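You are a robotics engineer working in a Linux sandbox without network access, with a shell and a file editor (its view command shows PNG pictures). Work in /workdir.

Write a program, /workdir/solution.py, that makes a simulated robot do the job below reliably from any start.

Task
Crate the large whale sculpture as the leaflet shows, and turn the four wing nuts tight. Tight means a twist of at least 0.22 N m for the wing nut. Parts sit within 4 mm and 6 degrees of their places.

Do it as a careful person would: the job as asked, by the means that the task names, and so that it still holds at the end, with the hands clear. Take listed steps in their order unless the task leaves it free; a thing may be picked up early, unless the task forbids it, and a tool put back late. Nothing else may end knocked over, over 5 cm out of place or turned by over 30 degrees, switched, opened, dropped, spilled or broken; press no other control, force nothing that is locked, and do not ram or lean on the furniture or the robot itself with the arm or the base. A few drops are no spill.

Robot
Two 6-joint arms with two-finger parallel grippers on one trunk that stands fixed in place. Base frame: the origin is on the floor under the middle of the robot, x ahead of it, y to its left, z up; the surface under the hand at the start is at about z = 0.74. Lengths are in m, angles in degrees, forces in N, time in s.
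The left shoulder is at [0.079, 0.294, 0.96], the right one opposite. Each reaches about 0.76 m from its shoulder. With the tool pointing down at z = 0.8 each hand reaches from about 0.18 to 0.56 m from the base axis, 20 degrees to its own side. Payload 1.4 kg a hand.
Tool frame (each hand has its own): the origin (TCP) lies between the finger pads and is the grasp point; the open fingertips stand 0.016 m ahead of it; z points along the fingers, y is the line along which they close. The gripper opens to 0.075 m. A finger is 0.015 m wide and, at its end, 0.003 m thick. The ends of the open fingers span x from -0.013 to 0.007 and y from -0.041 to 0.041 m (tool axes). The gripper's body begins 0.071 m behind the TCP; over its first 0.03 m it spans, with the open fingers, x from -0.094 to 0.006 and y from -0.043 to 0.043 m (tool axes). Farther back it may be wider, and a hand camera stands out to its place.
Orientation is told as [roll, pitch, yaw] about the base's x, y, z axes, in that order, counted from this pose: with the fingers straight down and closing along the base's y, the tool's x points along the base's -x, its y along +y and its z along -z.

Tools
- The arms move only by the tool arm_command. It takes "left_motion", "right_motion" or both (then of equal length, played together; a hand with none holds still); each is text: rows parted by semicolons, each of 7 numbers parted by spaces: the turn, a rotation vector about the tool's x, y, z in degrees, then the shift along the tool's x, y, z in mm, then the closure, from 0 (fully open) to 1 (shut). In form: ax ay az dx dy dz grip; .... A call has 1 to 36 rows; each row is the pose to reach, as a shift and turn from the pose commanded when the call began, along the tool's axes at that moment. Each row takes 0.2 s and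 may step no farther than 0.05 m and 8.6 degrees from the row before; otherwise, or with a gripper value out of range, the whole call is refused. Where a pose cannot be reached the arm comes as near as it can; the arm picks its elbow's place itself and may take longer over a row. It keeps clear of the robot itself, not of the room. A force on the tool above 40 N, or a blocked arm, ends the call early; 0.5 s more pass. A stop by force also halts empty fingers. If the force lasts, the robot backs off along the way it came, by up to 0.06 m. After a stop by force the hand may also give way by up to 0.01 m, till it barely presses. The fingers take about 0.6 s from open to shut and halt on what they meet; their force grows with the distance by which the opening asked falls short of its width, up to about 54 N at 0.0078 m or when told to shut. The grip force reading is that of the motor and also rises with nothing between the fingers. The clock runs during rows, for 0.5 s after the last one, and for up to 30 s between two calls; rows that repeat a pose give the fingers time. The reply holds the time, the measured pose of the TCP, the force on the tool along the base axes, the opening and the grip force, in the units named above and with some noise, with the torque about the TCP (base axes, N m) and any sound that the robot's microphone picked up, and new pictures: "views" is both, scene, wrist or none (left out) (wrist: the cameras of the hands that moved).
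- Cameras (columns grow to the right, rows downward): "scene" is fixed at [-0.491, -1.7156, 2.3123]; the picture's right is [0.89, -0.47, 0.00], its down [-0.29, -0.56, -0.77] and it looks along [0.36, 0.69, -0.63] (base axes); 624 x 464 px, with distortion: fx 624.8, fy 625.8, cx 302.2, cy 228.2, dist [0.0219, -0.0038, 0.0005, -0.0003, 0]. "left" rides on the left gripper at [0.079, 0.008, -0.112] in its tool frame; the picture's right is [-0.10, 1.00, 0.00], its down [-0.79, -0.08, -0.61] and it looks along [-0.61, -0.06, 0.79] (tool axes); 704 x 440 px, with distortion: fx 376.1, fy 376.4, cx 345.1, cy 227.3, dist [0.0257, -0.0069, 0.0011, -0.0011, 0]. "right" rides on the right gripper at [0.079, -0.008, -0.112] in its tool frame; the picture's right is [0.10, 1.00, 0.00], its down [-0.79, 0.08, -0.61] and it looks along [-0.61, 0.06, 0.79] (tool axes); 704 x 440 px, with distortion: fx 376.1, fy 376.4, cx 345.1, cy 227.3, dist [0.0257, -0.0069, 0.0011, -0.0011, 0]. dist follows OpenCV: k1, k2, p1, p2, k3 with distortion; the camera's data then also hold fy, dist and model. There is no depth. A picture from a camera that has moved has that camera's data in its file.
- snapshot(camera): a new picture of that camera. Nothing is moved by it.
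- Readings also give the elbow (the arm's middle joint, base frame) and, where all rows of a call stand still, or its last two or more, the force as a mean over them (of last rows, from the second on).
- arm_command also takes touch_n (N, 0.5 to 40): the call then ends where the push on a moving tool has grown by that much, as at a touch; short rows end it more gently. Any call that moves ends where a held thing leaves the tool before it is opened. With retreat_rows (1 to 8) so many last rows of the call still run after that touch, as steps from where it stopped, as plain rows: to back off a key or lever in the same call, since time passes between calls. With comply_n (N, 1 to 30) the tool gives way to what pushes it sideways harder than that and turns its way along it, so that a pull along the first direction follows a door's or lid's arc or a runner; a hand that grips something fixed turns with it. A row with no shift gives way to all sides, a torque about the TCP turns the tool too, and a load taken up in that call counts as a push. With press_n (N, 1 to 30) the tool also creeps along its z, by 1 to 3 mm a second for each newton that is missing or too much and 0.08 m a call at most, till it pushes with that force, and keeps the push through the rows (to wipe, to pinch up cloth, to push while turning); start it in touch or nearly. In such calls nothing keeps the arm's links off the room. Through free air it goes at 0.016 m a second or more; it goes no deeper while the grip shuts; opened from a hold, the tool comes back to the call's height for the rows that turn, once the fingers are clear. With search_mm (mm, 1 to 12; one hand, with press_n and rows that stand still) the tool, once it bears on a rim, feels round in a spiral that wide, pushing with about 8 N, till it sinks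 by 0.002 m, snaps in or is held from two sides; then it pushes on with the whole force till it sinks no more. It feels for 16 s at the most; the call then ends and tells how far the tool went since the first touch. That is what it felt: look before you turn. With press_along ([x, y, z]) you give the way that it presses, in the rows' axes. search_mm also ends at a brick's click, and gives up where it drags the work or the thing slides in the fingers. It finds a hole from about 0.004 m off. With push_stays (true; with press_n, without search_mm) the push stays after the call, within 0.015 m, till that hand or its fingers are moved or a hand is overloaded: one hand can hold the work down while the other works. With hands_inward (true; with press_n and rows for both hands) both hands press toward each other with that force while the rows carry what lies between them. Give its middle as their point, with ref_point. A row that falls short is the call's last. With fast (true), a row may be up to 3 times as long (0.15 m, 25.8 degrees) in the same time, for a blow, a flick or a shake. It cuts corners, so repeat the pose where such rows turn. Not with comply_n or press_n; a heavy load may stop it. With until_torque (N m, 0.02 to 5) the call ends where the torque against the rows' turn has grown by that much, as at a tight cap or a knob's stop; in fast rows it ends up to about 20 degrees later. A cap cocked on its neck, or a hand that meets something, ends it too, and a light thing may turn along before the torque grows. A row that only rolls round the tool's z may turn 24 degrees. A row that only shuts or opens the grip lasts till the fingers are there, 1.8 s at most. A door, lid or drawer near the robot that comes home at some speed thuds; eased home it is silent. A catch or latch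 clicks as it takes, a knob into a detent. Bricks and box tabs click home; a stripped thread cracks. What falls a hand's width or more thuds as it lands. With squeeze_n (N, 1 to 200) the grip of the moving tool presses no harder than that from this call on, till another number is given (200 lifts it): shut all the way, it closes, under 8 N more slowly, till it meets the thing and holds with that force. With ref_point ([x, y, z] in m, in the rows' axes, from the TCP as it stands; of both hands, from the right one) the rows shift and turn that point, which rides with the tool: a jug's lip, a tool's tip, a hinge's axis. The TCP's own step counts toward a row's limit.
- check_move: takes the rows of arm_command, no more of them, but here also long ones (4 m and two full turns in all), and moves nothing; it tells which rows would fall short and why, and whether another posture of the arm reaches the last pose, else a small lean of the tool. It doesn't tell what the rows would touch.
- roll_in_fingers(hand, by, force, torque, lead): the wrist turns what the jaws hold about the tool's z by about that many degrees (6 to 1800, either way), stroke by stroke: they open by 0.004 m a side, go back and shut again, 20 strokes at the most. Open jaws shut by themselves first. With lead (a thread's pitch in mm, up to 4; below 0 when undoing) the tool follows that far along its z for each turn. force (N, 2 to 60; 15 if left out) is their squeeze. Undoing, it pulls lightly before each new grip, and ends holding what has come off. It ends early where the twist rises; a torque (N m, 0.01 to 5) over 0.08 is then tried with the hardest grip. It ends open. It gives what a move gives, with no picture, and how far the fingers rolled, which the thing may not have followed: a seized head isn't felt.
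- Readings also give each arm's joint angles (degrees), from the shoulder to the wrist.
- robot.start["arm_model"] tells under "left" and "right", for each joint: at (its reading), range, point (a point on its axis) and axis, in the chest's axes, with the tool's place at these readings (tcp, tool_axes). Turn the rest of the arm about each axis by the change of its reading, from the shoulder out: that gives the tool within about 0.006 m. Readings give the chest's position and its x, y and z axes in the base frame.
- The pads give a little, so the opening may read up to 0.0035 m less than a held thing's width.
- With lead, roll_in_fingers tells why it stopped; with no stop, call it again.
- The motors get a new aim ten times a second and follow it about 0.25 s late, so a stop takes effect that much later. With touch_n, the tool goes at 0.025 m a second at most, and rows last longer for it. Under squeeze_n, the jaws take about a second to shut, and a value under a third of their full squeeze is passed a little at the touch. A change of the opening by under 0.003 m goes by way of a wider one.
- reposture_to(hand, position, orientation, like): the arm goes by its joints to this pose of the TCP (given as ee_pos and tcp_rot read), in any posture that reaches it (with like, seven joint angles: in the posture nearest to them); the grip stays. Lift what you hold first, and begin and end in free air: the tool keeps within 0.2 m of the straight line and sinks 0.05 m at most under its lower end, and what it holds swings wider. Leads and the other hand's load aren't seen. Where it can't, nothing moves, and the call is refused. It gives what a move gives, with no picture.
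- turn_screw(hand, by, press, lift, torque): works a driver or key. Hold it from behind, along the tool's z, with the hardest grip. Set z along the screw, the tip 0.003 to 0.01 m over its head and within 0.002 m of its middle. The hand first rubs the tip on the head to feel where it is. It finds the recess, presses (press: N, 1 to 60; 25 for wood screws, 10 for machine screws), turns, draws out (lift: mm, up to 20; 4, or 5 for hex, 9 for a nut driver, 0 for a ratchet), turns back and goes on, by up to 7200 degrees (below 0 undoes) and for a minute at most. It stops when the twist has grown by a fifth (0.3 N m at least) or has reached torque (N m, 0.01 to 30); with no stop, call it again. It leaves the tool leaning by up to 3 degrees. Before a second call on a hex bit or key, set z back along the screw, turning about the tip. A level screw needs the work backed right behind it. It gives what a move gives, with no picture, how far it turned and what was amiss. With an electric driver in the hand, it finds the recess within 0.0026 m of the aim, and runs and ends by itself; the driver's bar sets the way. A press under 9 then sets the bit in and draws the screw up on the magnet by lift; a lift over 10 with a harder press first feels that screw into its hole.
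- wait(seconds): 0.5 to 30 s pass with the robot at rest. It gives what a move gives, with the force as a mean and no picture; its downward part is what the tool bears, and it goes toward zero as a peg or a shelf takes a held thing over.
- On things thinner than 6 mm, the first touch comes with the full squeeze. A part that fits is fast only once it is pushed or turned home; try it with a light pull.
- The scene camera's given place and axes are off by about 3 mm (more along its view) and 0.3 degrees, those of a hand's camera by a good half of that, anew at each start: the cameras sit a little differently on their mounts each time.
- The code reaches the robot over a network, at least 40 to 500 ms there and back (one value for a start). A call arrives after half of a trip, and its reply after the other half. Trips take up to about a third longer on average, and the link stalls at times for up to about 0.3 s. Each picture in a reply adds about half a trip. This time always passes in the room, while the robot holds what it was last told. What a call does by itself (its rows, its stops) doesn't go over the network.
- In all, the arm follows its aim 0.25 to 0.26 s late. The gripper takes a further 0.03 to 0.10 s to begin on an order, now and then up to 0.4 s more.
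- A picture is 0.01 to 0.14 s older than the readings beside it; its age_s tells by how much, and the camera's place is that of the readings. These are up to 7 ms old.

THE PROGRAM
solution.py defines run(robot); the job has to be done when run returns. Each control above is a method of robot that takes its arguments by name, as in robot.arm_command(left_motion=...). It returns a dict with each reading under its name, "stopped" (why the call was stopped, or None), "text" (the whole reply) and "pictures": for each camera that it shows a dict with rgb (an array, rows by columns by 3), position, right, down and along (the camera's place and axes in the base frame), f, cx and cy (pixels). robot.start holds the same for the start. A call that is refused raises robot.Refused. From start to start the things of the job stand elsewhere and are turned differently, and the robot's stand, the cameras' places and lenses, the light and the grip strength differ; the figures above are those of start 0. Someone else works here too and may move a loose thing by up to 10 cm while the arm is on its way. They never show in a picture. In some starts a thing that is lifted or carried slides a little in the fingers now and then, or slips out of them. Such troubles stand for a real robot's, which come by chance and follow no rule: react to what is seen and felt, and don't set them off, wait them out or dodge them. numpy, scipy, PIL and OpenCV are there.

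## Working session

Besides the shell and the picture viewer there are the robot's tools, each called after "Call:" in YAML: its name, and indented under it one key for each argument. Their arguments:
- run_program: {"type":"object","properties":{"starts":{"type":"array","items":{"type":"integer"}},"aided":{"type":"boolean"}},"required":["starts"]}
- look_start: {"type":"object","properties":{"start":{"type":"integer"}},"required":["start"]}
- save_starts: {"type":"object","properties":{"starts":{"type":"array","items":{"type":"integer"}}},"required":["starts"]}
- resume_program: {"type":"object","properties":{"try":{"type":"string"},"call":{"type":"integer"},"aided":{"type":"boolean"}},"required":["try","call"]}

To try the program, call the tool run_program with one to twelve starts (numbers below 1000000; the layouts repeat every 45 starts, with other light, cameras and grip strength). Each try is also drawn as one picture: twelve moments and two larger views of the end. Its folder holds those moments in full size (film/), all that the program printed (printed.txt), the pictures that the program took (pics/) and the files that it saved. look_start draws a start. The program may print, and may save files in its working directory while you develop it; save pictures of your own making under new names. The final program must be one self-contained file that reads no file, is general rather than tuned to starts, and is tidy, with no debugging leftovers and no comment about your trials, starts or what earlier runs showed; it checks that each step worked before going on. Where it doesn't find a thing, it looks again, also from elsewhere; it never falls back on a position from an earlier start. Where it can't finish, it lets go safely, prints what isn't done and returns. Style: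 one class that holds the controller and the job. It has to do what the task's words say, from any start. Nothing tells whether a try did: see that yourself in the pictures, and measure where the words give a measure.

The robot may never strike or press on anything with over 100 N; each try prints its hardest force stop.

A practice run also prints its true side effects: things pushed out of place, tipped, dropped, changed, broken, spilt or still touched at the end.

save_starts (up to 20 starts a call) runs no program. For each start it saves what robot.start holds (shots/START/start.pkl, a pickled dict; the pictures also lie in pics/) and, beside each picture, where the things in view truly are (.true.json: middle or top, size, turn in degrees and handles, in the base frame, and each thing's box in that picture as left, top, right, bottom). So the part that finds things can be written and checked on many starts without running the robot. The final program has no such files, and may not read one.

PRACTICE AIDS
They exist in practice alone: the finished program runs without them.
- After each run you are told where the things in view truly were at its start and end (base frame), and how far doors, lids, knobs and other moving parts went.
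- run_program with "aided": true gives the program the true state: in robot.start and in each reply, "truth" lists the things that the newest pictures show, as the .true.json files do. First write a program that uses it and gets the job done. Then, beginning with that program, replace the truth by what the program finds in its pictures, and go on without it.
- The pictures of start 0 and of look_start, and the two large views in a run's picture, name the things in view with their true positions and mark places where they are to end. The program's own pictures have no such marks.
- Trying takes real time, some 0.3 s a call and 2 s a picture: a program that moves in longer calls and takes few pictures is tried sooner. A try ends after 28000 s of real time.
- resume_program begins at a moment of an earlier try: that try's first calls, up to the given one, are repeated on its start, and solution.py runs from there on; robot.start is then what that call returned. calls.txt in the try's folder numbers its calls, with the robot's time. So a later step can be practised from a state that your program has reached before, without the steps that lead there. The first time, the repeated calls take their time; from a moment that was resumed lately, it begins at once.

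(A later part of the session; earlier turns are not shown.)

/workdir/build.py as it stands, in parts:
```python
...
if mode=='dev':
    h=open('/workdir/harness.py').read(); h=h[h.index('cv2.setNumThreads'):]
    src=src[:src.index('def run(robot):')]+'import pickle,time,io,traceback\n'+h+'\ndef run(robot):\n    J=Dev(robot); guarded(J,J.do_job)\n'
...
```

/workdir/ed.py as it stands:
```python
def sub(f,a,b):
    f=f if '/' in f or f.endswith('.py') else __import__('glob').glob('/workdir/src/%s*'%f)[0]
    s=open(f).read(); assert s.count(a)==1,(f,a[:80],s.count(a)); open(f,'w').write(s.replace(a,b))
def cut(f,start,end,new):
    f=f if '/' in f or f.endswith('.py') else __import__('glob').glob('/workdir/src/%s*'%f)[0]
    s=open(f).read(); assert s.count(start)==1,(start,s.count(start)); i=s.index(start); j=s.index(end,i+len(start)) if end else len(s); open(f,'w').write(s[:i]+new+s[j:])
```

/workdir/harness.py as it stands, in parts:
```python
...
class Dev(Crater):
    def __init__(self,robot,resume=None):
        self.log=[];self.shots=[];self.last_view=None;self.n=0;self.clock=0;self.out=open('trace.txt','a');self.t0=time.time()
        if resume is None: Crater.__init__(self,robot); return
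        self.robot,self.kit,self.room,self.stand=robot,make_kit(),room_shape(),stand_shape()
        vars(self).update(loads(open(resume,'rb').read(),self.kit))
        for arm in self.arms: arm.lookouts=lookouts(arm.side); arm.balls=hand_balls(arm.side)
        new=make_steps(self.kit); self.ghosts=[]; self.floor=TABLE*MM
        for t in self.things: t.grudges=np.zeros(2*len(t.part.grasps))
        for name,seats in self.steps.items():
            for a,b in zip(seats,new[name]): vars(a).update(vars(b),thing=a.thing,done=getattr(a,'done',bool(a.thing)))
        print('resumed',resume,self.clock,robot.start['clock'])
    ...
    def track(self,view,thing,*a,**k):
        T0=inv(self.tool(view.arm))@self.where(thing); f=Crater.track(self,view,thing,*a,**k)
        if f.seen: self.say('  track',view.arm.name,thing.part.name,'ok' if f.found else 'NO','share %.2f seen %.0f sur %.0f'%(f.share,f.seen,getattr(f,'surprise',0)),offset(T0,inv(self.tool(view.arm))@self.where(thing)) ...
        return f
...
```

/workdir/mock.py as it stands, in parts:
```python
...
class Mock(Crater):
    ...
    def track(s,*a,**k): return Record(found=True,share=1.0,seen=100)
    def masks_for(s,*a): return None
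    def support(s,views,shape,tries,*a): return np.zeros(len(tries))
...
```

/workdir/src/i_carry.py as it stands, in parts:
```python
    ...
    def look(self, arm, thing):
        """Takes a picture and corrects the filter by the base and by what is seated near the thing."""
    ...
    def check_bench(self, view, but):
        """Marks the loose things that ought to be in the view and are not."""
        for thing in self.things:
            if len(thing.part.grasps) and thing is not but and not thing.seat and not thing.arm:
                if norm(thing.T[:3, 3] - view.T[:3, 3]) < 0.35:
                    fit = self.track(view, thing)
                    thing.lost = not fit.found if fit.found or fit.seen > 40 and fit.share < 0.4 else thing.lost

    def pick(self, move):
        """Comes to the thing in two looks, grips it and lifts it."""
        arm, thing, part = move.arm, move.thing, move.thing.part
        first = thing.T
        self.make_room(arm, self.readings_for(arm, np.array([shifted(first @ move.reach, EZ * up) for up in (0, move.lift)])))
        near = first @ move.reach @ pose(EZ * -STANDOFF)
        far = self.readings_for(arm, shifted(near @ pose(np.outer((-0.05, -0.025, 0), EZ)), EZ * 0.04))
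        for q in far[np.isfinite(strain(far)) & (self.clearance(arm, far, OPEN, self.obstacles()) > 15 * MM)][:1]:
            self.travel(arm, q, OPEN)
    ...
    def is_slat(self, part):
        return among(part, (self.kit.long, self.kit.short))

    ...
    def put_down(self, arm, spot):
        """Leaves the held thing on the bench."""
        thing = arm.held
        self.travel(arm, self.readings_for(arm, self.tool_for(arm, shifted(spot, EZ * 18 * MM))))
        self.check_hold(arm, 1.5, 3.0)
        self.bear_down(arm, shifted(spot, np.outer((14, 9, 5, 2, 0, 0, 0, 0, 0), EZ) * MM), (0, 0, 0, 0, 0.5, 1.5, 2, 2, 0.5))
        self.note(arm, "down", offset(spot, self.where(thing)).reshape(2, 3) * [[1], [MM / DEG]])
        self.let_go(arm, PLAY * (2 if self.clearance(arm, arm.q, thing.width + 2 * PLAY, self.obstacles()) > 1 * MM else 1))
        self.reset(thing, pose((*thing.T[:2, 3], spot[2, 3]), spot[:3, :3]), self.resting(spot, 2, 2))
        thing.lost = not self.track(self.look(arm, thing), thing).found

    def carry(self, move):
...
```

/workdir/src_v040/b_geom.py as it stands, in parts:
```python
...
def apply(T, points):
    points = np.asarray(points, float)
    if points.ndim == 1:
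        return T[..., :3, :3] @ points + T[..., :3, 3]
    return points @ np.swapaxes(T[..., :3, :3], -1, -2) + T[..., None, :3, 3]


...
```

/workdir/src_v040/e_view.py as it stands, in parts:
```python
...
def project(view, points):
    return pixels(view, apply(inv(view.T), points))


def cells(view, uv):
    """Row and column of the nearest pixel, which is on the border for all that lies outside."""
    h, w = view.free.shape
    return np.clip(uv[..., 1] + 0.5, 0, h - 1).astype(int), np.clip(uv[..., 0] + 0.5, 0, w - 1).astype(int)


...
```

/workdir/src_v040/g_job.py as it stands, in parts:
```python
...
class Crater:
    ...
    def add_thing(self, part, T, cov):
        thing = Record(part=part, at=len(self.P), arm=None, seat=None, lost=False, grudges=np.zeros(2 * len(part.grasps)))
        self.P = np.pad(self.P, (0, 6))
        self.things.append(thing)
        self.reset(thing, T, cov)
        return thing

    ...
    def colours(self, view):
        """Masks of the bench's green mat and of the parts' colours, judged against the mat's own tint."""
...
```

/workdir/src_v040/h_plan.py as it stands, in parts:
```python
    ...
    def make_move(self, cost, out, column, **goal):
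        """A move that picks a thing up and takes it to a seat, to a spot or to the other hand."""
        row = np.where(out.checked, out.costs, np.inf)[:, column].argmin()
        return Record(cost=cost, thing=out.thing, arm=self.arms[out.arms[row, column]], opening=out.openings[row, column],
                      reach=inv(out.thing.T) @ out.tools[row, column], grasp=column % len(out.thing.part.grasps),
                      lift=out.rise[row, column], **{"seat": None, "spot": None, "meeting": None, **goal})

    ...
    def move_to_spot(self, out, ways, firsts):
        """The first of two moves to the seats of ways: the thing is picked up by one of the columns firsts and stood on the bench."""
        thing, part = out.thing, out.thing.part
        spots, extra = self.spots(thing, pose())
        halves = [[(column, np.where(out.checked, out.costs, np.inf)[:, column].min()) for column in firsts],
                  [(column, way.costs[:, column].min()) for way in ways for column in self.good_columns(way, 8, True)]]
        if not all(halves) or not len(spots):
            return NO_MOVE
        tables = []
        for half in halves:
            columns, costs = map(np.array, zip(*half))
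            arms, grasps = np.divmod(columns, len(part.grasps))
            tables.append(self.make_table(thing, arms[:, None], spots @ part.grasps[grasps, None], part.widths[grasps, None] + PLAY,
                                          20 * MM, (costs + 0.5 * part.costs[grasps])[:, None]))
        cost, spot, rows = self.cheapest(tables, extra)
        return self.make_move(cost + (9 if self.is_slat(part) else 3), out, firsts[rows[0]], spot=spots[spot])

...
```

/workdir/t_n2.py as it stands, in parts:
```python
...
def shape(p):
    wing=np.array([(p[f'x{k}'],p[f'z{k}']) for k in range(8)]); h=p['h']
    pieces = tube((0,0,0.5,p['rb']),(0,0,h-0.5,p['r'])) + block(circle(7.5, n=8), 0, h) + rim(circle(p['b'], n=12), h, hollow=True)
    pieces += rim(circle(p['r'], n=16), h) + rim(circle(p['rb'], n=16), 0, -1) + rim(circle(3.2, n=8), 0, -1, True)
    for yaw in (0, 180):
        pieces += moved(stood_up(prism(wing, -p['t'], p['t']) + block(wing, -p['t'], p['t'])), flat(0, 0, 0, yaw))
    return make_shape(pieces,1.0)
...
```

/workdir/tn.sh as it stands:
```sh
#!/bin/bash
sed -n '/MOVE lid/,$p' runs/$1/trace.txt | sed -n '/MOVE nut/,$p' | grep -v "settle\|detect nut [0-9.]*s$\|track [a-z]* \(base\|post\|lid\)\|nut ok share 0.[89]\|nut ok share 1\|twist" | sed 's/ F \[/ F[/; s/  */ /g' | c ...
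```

```bash
cd /workdir && cat > e1.py <<'E'
from ed import *
sub('i_','''    def pick(self, move):''','''    def is_gone(self, view, thing):
        """Tracks a loose thing, and tells whether the view shows that it is no longer there."""
        fit = self.track(view, thing)
        bare = self.colours(view)["mat"][cells(view, project(view, apply(thing.T, thing.part.shape.core)))].mean() > 0.1
        rough_fit = thing.part is self.kit.whale and fit.share > 0.4 and not bare
        return not fit.found and not rough_fit and fit.seen > 12

    def pick(self, move):''')
sub('i_','''            fit = self.track(view, thing)
            self.check_bench(view, thing)
            thing.lost = not fit.found and fit.seen > 10
''','''            thing.lost = self.is_gone(view, thing)
            self.check_bench(view, thing)
''')
sub('i_','''        fit = self.track(view, thing)
        thing.lost = not fit.found and fit.seen > 14
''','''        thing.lost = self.is_gone(view, thing)
''')
sub('i_','''        thing.lost = not self.track(self.look(arm, thing), thing).found
''','''        thing.lost = self.is_gone(self.look(arm, thing), thing)
        thing.rests += 1
''')
sub('g_','lost=False, grudges=np.zeros(2 * len(part.grasps)))','lost=False, rests=0,\n                       grudges=np.zeros(2 * len(part.grasps)))')
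sub('h_','return self.make_move(cost + (9 if self.is_slat(part) else 3), out','return self.make_move(cost + (9 if self.is_slat(part) else 3) + 3 * thing.rests, out')
sub('show.py','t.grudges=np.zeros(2*len(t.part.grasps))','t.grudges=np.zeros(2*len(t.part.grasps)); t.rests=0')
sub('harness.py','t.grudges=np.zeros(2*len(t.part.grasps))','t.grudges=np.zeros(2*len(t.part.grasps)); t.rests=0')
sub('mock.py','    def masks_for(','    def is_gone(s,*a): return False\n    def masks_for(')
E
python e1.py; sed -i 's/thing\.rests/thing.stopovers/g; s/lost=False, rests=0/lost=False, stopovers=0/' src/*.py; sed -i 's/t\.rests=0/t.stopovers=0/' show.py harness.py; grep -n stopovers src/*; ./tn.sh 040_start125 | grep -v "track\|peck\|swing\|grip"; ./tn.sh 040_start123 | grep -v "track\|peck\|swing\|grip" | tail -22; grep -h SHORT runs/040*/trace.txt | cut -c1-420
```

```text
src/g_job.py:95:        thing = Record(part=part, at=len(self.P), arm=None, seat=None, lost=False, stopovers=0,
src/h_plan.py:156:        return self.make_move(cost + (9 if self.is_slat(part) else 3) + 3 * thing.stopovers, out, firsts[rows[0]], spot=spots[spot])
src/i_carry.py:443:        thing.stopovers += 1
[510 1197] MOVE nut (-137.1 31.0 -25.8|-0.0 -0.0 54.5) r42/42:2.6 pinch [0. 0. 6.] to (63.0 -118.0 106.9|0.0 0.0 0.0)
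[525 1232] bottom [6.6 0.4 4.8] [-0.5 -1. 0.6] F[0. 0. 4.] w 14.6
[528 1239] STROKE right (63.0 -118.0 106.9|0.0 0.0 -45.4) 155 tilt 35
[534 1255] STOPPED arm_command stopped in row 4 (right hand): the held thing left the tool; the commanded pose is now the mea
[545 1278] tight [ 63. -118. 101.7] F[-4. 1. -1.] w 51.6
[545 1278] TROUBLE RuntimeError('a nut has come off its rod') advance
[580 1396] detect nut 17.9s 
 (39.7 -304.2 -19.2|91.2 -16.6 -15.5) share 0.86 merit 45 lead 45
[580 1396] MOVE nut (-144.0 -38.6 -25.9|-0.0 -0.0 101.5) l42/42:2.6 pinch [0. 0. 6.] to (63.0 118.0 106.9|0.0 0.0 0.0)
[596 1464] bottom [-6.3 3.3 5.7] [ 0.2 1.7 -0.7] F[ 1. -0. 4.] w 14.7
[599 1469] STROKE right (63.0 118.0 106.9|0.0 0.0 108.0) 115 tilt 45
[616 1511] tight [ 63. 118. 99.7] F[-0. 0. -1.] w 51.4
[616 1511] TROUBLE RuntimeError('a nut has come off its rod') advance
[620 1519] detect nut 0.2s 
 (61.3 74.8 101.5|-0.2 0.2 143.1) share 0.93 merit 54 lead 54
[620 1519] MOVE nut (61.3 74.8 101.5|-0.2 0.2 143.1) r42/42:2.8 pinch [0. 0. 6.] to (63.0 118.0 106.9|0.0 0.0 0.0)
[637 1555] bottom [-4.1 -0.6 5.2] [-0.6 0.7 -0.5] F[-3. -3. 2.] w 14.9
[640 1560] STROKE right (63.0 118.0 106.9|0.0 0.0 153.5) 120 tilt 45
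[652 1588] SHORT ["right hand out of reach, approached as far as the arm can: row 1 (row 1: the arm can't take that pose from
[655 1593] TROUBLE RuntimeError('the hand was stopped beside a nut') advance
[655 1593] STROKE right (63.0 118.0 99.7|0.0 0.0 90.0) 120 tilt 45
[678 1636] tight [ 63. 118. 99.7] F[-0. 0. -1.] w 51.9
[678 1636] TROUBLE RuntimeError('a nut has come off its rod') advance
[682 1644] detect nut 0.9s 
 (193.1 148.2 -21.6|90.6 17.0 8.3) share 0.81 merit 21 lead 21
[682 1644] MOVE nut (-90.0 -272.1 -26.0|-0.0 -0.1 45.0) r0/0:1.0 pinch [0. 0. 6.] to (-63.0 118.0 106.9|0.0 0.0 0.0)
[700 1684] bottom [-2.4 -0.1 4.2] [0.5 0.2 0.6] F[-0. 0. 2.] w 14.8
[703 1688] STROKE right (-63.0 118.0 106.9|0.0 0.0 -81.9) 165 tilt 5
[719 1727] tight [-63. 118. 99.7] F[-3. -2. -1.] w 51.9
[719 1727] TROUBLE RuntimeError('a nut has come off its rod') advance
[742 1794] detect nut 1.6s 
 (-25.4 148.1 -24.3|0.1 -0.0 3.5) share 0.81 merit 18 lead 18
[742 1794] MOVE nut (-137.3 -168.8 -26.2|-0.1 0.1 61.1) r0/0:1.1 pinch [0. 0. 6.] to (-63.0 -118.0 106.9|0.0 0.0 0.0)
[761 1845] bottom [ 0.2 0.7 -0.4] [-0.3 0. -0.1] F[-0. -0. 0.] w 14.5
[764 1853] STROKE right (-63.0 -118.0 106.9|0.0 0.0 88.7) 165 tilt 0
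[823 1988] tight [ -62.8 -117.9 101.1] F[ 0. 0. -1.] w 52.8
[823 1988] MOVE nut (39.6 -303.4 -19.2|91.2 -16.6 -15.5) r7s15/84:40.7 pinch [ 0. 0. 13.] to (-63.0 118.0 106.9|0.0 0.0 0.0)
[836 2029] search ['0.64/87', '0.66/87'] F[-0. 0. -1.] w 34.3
[836 2029] search nut False [-0.24 -1. 0.43 0.16 0.27 -0.08]
[845 2053] bottom [ 0. 1. -0.4] [ 0.1 -0. -0. ] F[-2. 1. 1.] w 33.9
[848 2058] STROKE right (-63.0 118.0 106.9|0.0 0.0 71.7) 165 tilt 5
[915 2210] tight [-62.6 118.4 100.6] F[-2. -1. -0.] w 52.1
[915 2210] MOVE nut (-25.4 148.1 -24.3|0.1 -0.0 3.5) l30s30R*:47.4 pinch [14.5 0. 13.5] to (-155.0 105.0 -25.7|0.0 0.0 -105.0
[920 2232] TROUBLE RuntimeError('the nut is not where it was') carry
[924 2242] detect nut 0.2s 
 (-24.0 147.8 -25.2|-0.0 0.0 -6.6) share 0.85 merit 21 lead 21
[924 2242] detect nut 0.1s 
 (-36.4 150.3 -1.0|-0.0 0.0 173.2) share 0.87 merit 25 lead 25
[924 2242] MOVE nut (-36.4 150.3 -1.0|-0.0 0.0 173.2) l54/54:3.8 pinch [ 0. 0. 13.] to (63.0 118.0 106.9|0.0 0.0 0.0)
[926 2253] TROUBLE RuntimeError('something near the nut has moved') carry
[969 2416] TROUBLE LookupError('a nut cannot be found') advance
[970 2452] end cpu 398 wall 4823
[590 1260] search [] F[ 0. -0. -1.] w 14.8
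[590 1260] search nut False [0. 0. 0. 0. 0. 0.]
[598 1275] bottom [0.7 1.4 0.8] [-0.1 -0. -0.7] F[-1. -2. -1.] w 14.6
[601 1282] STROKE right (-63.0 -118.0 106.9|0.0 0.0 90.1) 165 tilt 0
[663 1404] tight [ -62.8 -118. 100.9] F[-0. -0. -1.] w 52.2
[663 1404] MOVE nut (76.7 -194.6 -26.0|-0.1 -0.1 112.1) r12/12:1.4 pinch [0. 0. 6.] to (-63.0 118.0 106.9|0.0 0.0 0.0)
[684 1443] bottom [-0.2 -0.2 0.4] [-0.1 0.3 0. ] F[2. 3. 2.] w 14.8
[687 1449] STROKE left (-63.0 118.0 106.9|0.0 0.0 -164.8) 165 tilt 0
[748 1571] tight [-63. 118. 100.3] F[-0. 0. -1.] w 52.0
[748 1571] MOVE nut (156.3 43.7 -15.3|121.6 -0.8 3.1) r2><43,81/18:42.0 pinch [ 0. 0. 13.] to (63.0 118.0 106.9|0.0 0.0 0.0)
[780 1634] search ['0.58/66', '0.64/60'] F[-1. 2. -1.] w 14.8
[780 1634] search nut False [ 0.88 -0.58 -0.93 -0.46 -12.02 -0.06]
[782 1639] search ['0.62/61', '0.62/61'] F[ 2. -2. 0.] w 14.8
[782 1639] search nut False [-0.01 0.06 0.44 -0.21 1. -0.33]
[785 1646] bottom [-0.2 3. 5.8] [ 0.4 0.4 -0.5] F[ 2. -2. 6.] w 14.8
[788 1652] STROKE right (63.0 118.0 106.9|0.0 0.0 80.9) 165 tilt 0
[804 1689] tight [ 63. 118. 100.7] F[-0. -0. -1.] w 52.2
[804 1689] TROUBLE RuntimeError('a nut has come off its rod') advance
[808 1696] detect nut 0.3s 
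 (125.7 62.5 -15.6|121.7 0.6 -52.6) share 0.91 merit 18 lead 18
[808 1696] TROUBLE LookupError('no hand can bring a nut to its place') advance
[809 1703] end cpu 178 wall 3248
[628 1327] SHORT ["right hand out of reach, approached as far as the arm can: row 1 (row 1: the arm can't take that pose from this posture; short by 0.0 m and 3.0 degrees)"]
[541 1152] SHORT ["right hand out of reach, approached as far as the arm can: row 1 (row 1: the arm can't take that pose from this posture; short by 0.0 m and 3.0 degrees)"]
[871 1712] SHORT ["right hand out of reach, approached as far as the arm can: row 1 (row 1: the arm can't take that pose from this posture; short by 0.0 m and 3.0 degrees)"]
[881 1732] SHORT ["right hand out of reach, approached as far as the arm can: row 1 (row 1: the arm can't take that pose from this posture; short by 0.0 m and 3.0 degrees)"]
[652 1588] SHORT ["right hand out of reach, approached as far as the arm can: row 1 (row 1: the arm can't take that pose from this posture; short by 0.0 m and 4.0 degrees)"]
```

```bash
cd /workdir && sed -n '/MOVE lid/,/MOVE nut/p' runs/040_start124/trace.txt | grep -v "settle\|track [a-z]* \(base\|post\|nut\|long\|short\|cradle\)\|detect lid [0-9.]*s$" | sed 's/  */ /g' | cut -c1-125 | head -90
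```

```text
[458 975] MOVE lid (-62.8 -427.2 -26.2|-0.2 0.0 33.2) r36/36:1.2 pinch [ 0. 0. 26.] to (0.0 0.0 90.2|0.0 0.0 90.0)
[460 984] track right lid ok share 0.95 seen 317 sur 2 [ 0.69 -0.98 1.3 -0.07 0.13 0.18]
[462 986] track right lid NO share 0.26 seen 382 sur 4 [0. 0. 0. 0. 0. 0.]
[462 986] TROUBLE RuntimeError('the lid is not where it was') carry
[468 1000] detect lid 0.3s 
 (4.7 -446.7 -25.0|-0.3 0.0 31.5) share 0.94 merit 306 lead 306
[468 1000] MOVE lid (4.7 -446.7 -25.0|-0.3 0.0 31.5) r54/54:2.9 pinch [ 0. 0. 26.] to (0.0 0.0 90.2|0.0 0.0 90.0)
[470 1005] track right lid ok share 0.93 seen 289 sur 1 [ 0.81 0.92 0.2 0.15 0.18 -0.13]
[472 1008] track right lid ok share 0.87 seen 402 sur 1 [-0.58 0.08 -0.17 -0.07 -0.06 0.22]
[476 1013] grip w 21.6
[478 1015] track right lid ok share 0.89 seen 248 sur 1 [-0.32 0.59 0.08 0.39 0.14 0.12]
[483 1028] track left lid ok share 0.89 seen 275 sur 14 [-2.72 4.47 0.71 0.2 0.16 -0.41]
[483 1028] track right lid ok share 0.72 seen 241 sur 1 [-0.09 0.27 -0.4 0.23 0.07 0.04]
[483 1028] peck [-4.9 6.7 7. ] [-4.9 6.9 2.7] F [ 0. -0. -1.] w 21.6
[486 1032] track left lid ok share 0.85 seen 238 sur 2 [-0.38 0.25 -0.73 0.09 0.05 -0. ]
[486 1032] track right lid ok share 0.72 seen 239 sur 0 [ 0.01 0.16 0.05 0.03 -0. 0. ]
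[489 1036] track left lid ok share 0.88 seen 239 sur 2 [-0.25 -0.4 0.8 -0.21 0.05 0.04]
[489 1036] track right lid ok share 0.73 seen 240 sur 2 [-0. 0.15 -0.44 0.16 0.02 -0.01]
[489 1036] peck [-1. 0.9 0.3] [-1. 1.7 -3.5] F [0. 1. 3.] w 21.6
[492 1041] track left lid ok share 0.88 seen 217 sur 4 [-1.1 0.08 -0.46 0.28 -0.08 -0.09]
[492 1041] track right lid ok share 0.77 seen 236 sur 1 [-0.03 -0.08 -0.05 -0.18 0.07 -0.03]
[492 1041] peck [ -3. 5.8 -17.5] [ -3. 4.6 -20.2] F [ 1. -0. -0.] w 21.6
[495 1046] track left lid ok share 0.87 seen 218 sur 1 [-0.09 -0.14 -0.36 0.04 -0.04 -0.01]
[495 1046] track right lid ok share 0.72 seen 235 sur 17 [ 0.39 1.4 0.47 -0.34 0.14 0.07]
[495 1046] peck [ -2.9 6.1 -15.1] [ -2.9 5.7 -20.5] F [-0. -1. -0.] w 21.6
[498 1051] track left lid ok share 0.85 seen 217 sur 1 [ 0.01 0.15 -0.41 0.35 -0.06 0.07]
[498 1051] track right lid ok share 0.79 seen 231 sur 1 [ 0.07 0.06 0.29 -0.04 -0.06 -0.05]
[498 1051] peck [ -1.7 4.3 -16.2] [ -1.7 6.1 -20. ] F [-0. -0. 0.] w 21.6
[501 1056] track left lid ok share 0.86 seen 213 sur 4 [-0.57 -0.49 -0.21 0.04 -0.14 0.07]
[501 1056] track right lid ok share 0.78 seen 235 sur 2 [ 0.03 -0.13 0.13 -0.27 0.07 -0.09]
[501 1056] peck [ -1.7 4.1 -14.4] [ -1.8 5.5 -20. ] F [-1. -0. -0.] w 21.6
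[504 1061] track left lid ok share 0.85 seen 217 sur 0 [-0.03 -0.02 -0.19 0.11 -0.03 0.07]
[504 1061] track right lid ok share 0.74 seen 236 sur 1 [ 0.01 -0.08 0.16 -0.14 0.02 -0.04]
[504 1061] peck [ -1.5 4.4 -13.5] [ -1.5 5.4 -20. ] F [-0. -0. -0.] w 21.6
[507 1066] track left lid ok share 0.86 seen 214 sur 1 [-0.11 -0.13 0.04 0.24 -0.06 0.1 ]
[507 1066] track right lid ok share 0.77 seen 233 sur 1 [ 0.02 -0.11 -0.19 0.01 0.01 -0.11]
[507 1066] peck [ -1.3 4.9 -13.9] [ -1.4 5.4 -20.4] F [-0. -0. -0.] w 21.6
[510 1071] track left lid ok share 0.86 seen 212 sur 3 [ 0.49 0.24 -0.04 0.11 -0.03 0.22]
[510 1071] track right lid ok share 0.73 seen 232 sur 0 [ 0.03 -0.02 0.09 -0.1 -0.02 -0.06]
[510 1071] peck [ -1.7 2.8 -14.6] [ -1.8 5.2 -20.8] F [-1. -0. -0.] w 21.6
[513 1076] track left lid ok share 0.88 seen 213 sur 1 [-0.39 -0.22 -0.06 -0.11 -0.05 -0.06]
[513 1076] track right lid ok share 0.72 seen 234 sur 0 [-0.04 0.03 -0.04 0.09 0.04 -0.05]
[513 1076] peck [ -0.5 4.6 -15.9] [ -0.5 4.5 -20.4] F [ 0. -0. 0.] w 21.6
[516 1080] track left lid ok share 0.84 seen 213 sur 2 [ 0.07 0.25 -0.17 -0.17 -0.04 0.12]
[516 1080] track right lid ok share 0.79 seen 235 sur 0 [-0.03 0.19 0.12 0.09 0.05 0.01]
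[516 1080] peck [ -1.4 3. -16.5] [ -1.4 4.1 -20.9] F [-1. -1. -0.] w 21.6
[519 1085] track left lid ok share 0.86 seen 215 sur 6 [-0.45 -0.77 0.22 -0.1 -0.09 -0.09]
[519 1085] track right lid ok share 0.71 seen 234 sur 0 [ 0.02 0.03 -0.14 0.12 0.01 -0.01]
[519 1085] peck [ -1.2 4.7 -15.5] [ -1.3 4.4 -20. ] F [-1. -1. -0.] w 21.6
[522 1090] track left lid ok share 0.84 seen 214 sur 1 [-0.06 0.08 0.33 -0.17 0.07 0.06]
[522 1090] track right lid ok share 0.79 seen 236 sur 0 [ 0.02 -0.02 -0.21 -0.04 -0.02 -0.02]
[522 1090] peck [ -0.8 5.2 -13.8] [ -0.9 6.2 -20.5] F [-0. -1. -0.] w 21.6
[525 1094] track left lid ok share 0.85 seen 214 sur 1 [-0.05 -0.16 -0.07 0.21 -0.05 0.05]
[525 1094] track right lid ok share 0.74 seen 234 sur 0 [-0. 0.02 -0.03 -0.01 -0.01 -0.06]
[525 1094] peck [ -1. 3.4 -14.9] [ -1.1 6. -20. ] F [-1. -0. 0.] w 21.6
[528 1099] track left lid ok share 0.85 seen 217 sur 1 [-0.21 -0.12 -0.34 -0.19 0.08 -0.08]
[528 1099] track right lid ok share 0.74 seen 236 sur 1 [-0.04 -0.18 0.13 0.19 -0.03 -0.09]
[528 1099] peck [ 0.4 3.7 -16.1] [ 0.3 4.5 -20.4] F [-1. -1. -0.] w 21.6
[531 1104] track left lid ok share 0.84 seen 214 sur 2 [ 0.36 0.36 0.04 -0.02 -0.06 0.14]
[531 1104] track right lid ok share 0.78 seen 236 sur 1 [-0.13 0.16 0.18 -0.18 0.03 -0.08]
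[531 1104] peck [ -1.3 3.7 -16.4] [ -1.3 5.3 -20.7] F [0. 1. 0.] w 21.6
[534 1109] track left lid ok share 0.86 seen 216 sur 1 [-0.12 -0.26 -0.17 0.12 -0.07 0.06]
[534 1109] track right lid ok share 0.79 seen 236 sur 4 [-0.22 0.4 0.09 -0.05 0. 0.11]
[534 1109] peck [ -1.3 2.1 -15.2] [ -1.4 4.2 -20. ] F [-1. 0. 0.] w 21.6
[537 1113] track left lid ok share 0.85 seen 216 sur 2 [-0.1 -0.24 -0.39 -0.04 0.07 -0.18]
[537 1113] track right lid ok share 0.80 seen 238 sur 5 [-0.05 0.09 0.26 -0.07 -0.13 -0.24]
[537 1113] peck [ -0. 5.2 -16.6] [ -0. 3.9 -19.7] F [0. 0. 1.] w 21.6
[540 1118] track left lid ok share 0.85 seen 216 sur 2 [ 0.15 0.06 0.52 0.04 -0.01 0.17]
[540 1118] track right lid ok share 0.80 seen 236 sur 2 [-0.13 0.4 -0.25 0. -0. -0.12]
[540 1118] peck [ -2. 4.5 -14.2] [ -2. 5.9 -20. ] F [-0. -0. -0.] w 21.6
[543 1123] track left lid ok share 0.87 seen 214 sur 1 [-0.33 -0.07 -0.16 0.24 0.03 0.03]
[543 1123] track right lid ok share 0.76 seen 232 sur 4 [-0.09 0.34 -0.09 -0.02 0.19 0.06]
[543 1123] peck [ -0.4 3.7 -14.1] [ -0.5 6. -20.1] F [-0. -0. -0.] w 21.6
[546 1128] track left lid ok share 0.84 seen 211 sur 1 [ 0. -0.25 0.24 -0.13 -0.09 0.03]
[546 1128] track right lid ok share 0.82 seen 234 sur 2 [-0.04 0.44 -0.01 -0.07 -0.06 0.01]
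[546 1128] peck [ -0.4 4.6 -16.5] [ -0.4 5.2 -20.3] F [-0. -0. -0.] w 21.6
[549 1132] track left lid ok share 0.87 seen 219 sur 0 [ 0.11 0.08 -0.07 0.13 -0.02 0.03]
[549 1132] track right lid ok share 0.74 seen 233 sur 1 [ 0.02 0.04 0.06 -0.06 -0.11 -0.01]
[549 1132] peck [ -1.9 4.1 -14.8] [ -2. 5.5 -20.1] F [-1. -1. -0.] w 21.6
[552 1137] track left lid ok share 0.86 seen 216 sur 1 [ 0.02 -0.09 -0.17 0.15 0.12 0.04]
[552 1137] track right lid ok share 0.81 seen 232 sur 3 [-0.14 0.1 0.28 -0.28 0.1 -0.1 ]
[552 1137] peck [ -0.6 4.2 -15.1] [ -0.7 4.3 -20.1] F [ 0. 0. -0.] w 21.6
[555 1142] track left lid ok share 0.85 seen 214 sur 2 [ 0.06 -0.23 -0.09 0.15 -0.12 0.06]
[555 1142] track right lid ok share 0.81 seen 233 sur 1 [ 0.02 0.08 0.02 -0.04 -0.07 -0.04]
[555 1142] peck [ -1.8 3.6 -14.8] [ -1.9 5. -20. ] F [-0. 0. -0.] w 21.6
[558 1147] track left lid ok share 0.85 seen 218 sur 4 [-0.33 -0.58 0.02 -0.09 0.08 -0.08]
[558 1147] track right lid ok share 0.84 seen 236 sur 1 [ 0.03 0.2 -0.05 0.03 -0.06 -0.03]
[558 1147] peck [ -1.2 3.4 -14.4] [ -1.3 4.2 -19.8] F [-1. -0. 0.] w 21.6
[561 1151] track left lid ok share 0.84 seen 214 sur 1 [-0.18 -0.25 0.01 0.09 0.02 0.06]
[561 1151] track right lid ok share 0.83 seen 235 sur 1 [-0.13 0.27 -0.06 -0.07 0.01 -0.1 ]
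```

```bash
cd /workdir && ls && wc -l src/*.py && cat build.py ed.py
```

```text
__pycache__
ba.py
build.py
calfit.py
dev.py
drop.py
e1.py
e2.py
e3.py
e4.py
ed.py
explib.py
harness.py
kin.py
mock.py
old
pics
q.py
q2.py
replay.py
runs
shots
show.py
sim.py
simall.sh
solution.py
src
src_v031
src_v034
src_v039
src_v040
start0
t1.py
t_a.py
t_aim.py
t_b.py
t_c.py
t_conf.py
t_d.py
t_d2.py
t_edge.py
t_err.py
t_f.py
t_far.py
t_fr.py
t_fr2.py
t_hy.py
t_hy2.py
t_hy3.py
t_l.py
t_log.py
t_m.py
t_mini.py
t_mos.py
t_mosaic.py
t_n.py
t_n2.py
t_nut.py
t_probe.py
t_probe2.py
t_q.py
t_r.py
t_s.py
t_short.py
t_st.py
t_st2.py
t_sum.py
t_sync.py
t_top.py
t_truth.py
t_w.py
t_w2.py
t_way.py
t_why.py
t_why2.py
t_why3.py
t_x.py
t_y.py
t_z.py
tmp
tn.sh
tools_lay.py
tools_sheet.py
tr.sh
tw.sh
zoom.py
    20 src/a_head.py
   104 src/b_geom.py
   149 src/c_shape.py
   232 src/d_parts.py
   173 src/e_view.py
   173 src/f_arm.py
   775 src/g_job.py
   303 src/h_plan.py
   460 src/i_carry.py
   118 src/j_nuts.py
   103 src/k_run.py
  2610 total
import sys,glob
src=''.join(open(f).read() for f in sorted(glob.glob('/workdir/src/*.py')))
mode=sys.argv[1]
if mode=='dev':
    h=open('/workdir/harness.py').read(); h=h[h.index('cv2.setNumThreads'):]
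    src=src[:src.index('def run(robot):')]+'import pickle,time,io,traceback\n'+h+'\ndef run(robot):\n    J=Dev(robot); guarded(J,J.do_job)\n'
elif mode=='noscrew':
    h=open('/workdir/harness.py').read(); h=h[h.index('cv2.setNumThreads'):]
    src=src[:src.index('def run(robot):')]+'import pickle,time,io,traceback\n'+h+'''
class NoScrew(Dev):
    def screw_down(self,seat):
        arm,_=self.plan_stroke(seat.thing); self.say('SEE',self.see_nut(self.last_arm,seat.thing),fmt(seat.thing.T)); seat.done=True
    def start_thread(self,arm,*a):
        self.last_arm=None; Dev.start_thread(self,arm,*a); self.last_arm=arm
def run(robot):
    J=NoScrew(robot); guarded(J,J.do_job)
'''
elif mode=='survey':
    h=open('/workdir/harness.py').read(); h=h[h.index('cv2.setNumThreads'):]
    src=src[:src.index('def run(robot):')]+'import pickle,time,io,traceback\n'+h+'\ndef run(robot):\n    J=Dev(robot); guarded(J,J.survey); print([t.part.name for t in J.things if t.lost])\n'
elif mode=='resume':
    src='''import sys
sys.path.insert(0,'/workdir')
from harness import *
def run(robot):
    J=Dev(robot,resume='/workdir/runs/%s')
    def job():
        %s
    guarded(J,job)
'''%(sys.argv[2],sys.argv[3] if len(sys.argv)>3 else 'J.survey=lambda:None; J.do_job()')
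open('/workdir/solution.py','w').write(src)
def sub(f,a,b):
    f=f if '/' in f or f.endswith('.py') else __import__('glob').glob('/workdir/src/%s*'%f)[0]
    s=open(f).read(); assert s.count(a)==1,(f,a[:80],s.count(a)); open(f,'w').write(s.replace(a,b))
def cut(f,start,end,new):
    f=f if '/' in f or f.endswith('.py') else __import__('glob').glob('/workdir/src/%s*'%f)[0]
    s=open(f).read(); assert s.count(start)==1,(start,s.count(start)); i=s.index(start); j=s.index(end,i+len(start)) if end else len(s); open(f,'w').write(s[:i]+new+s[j:])
```

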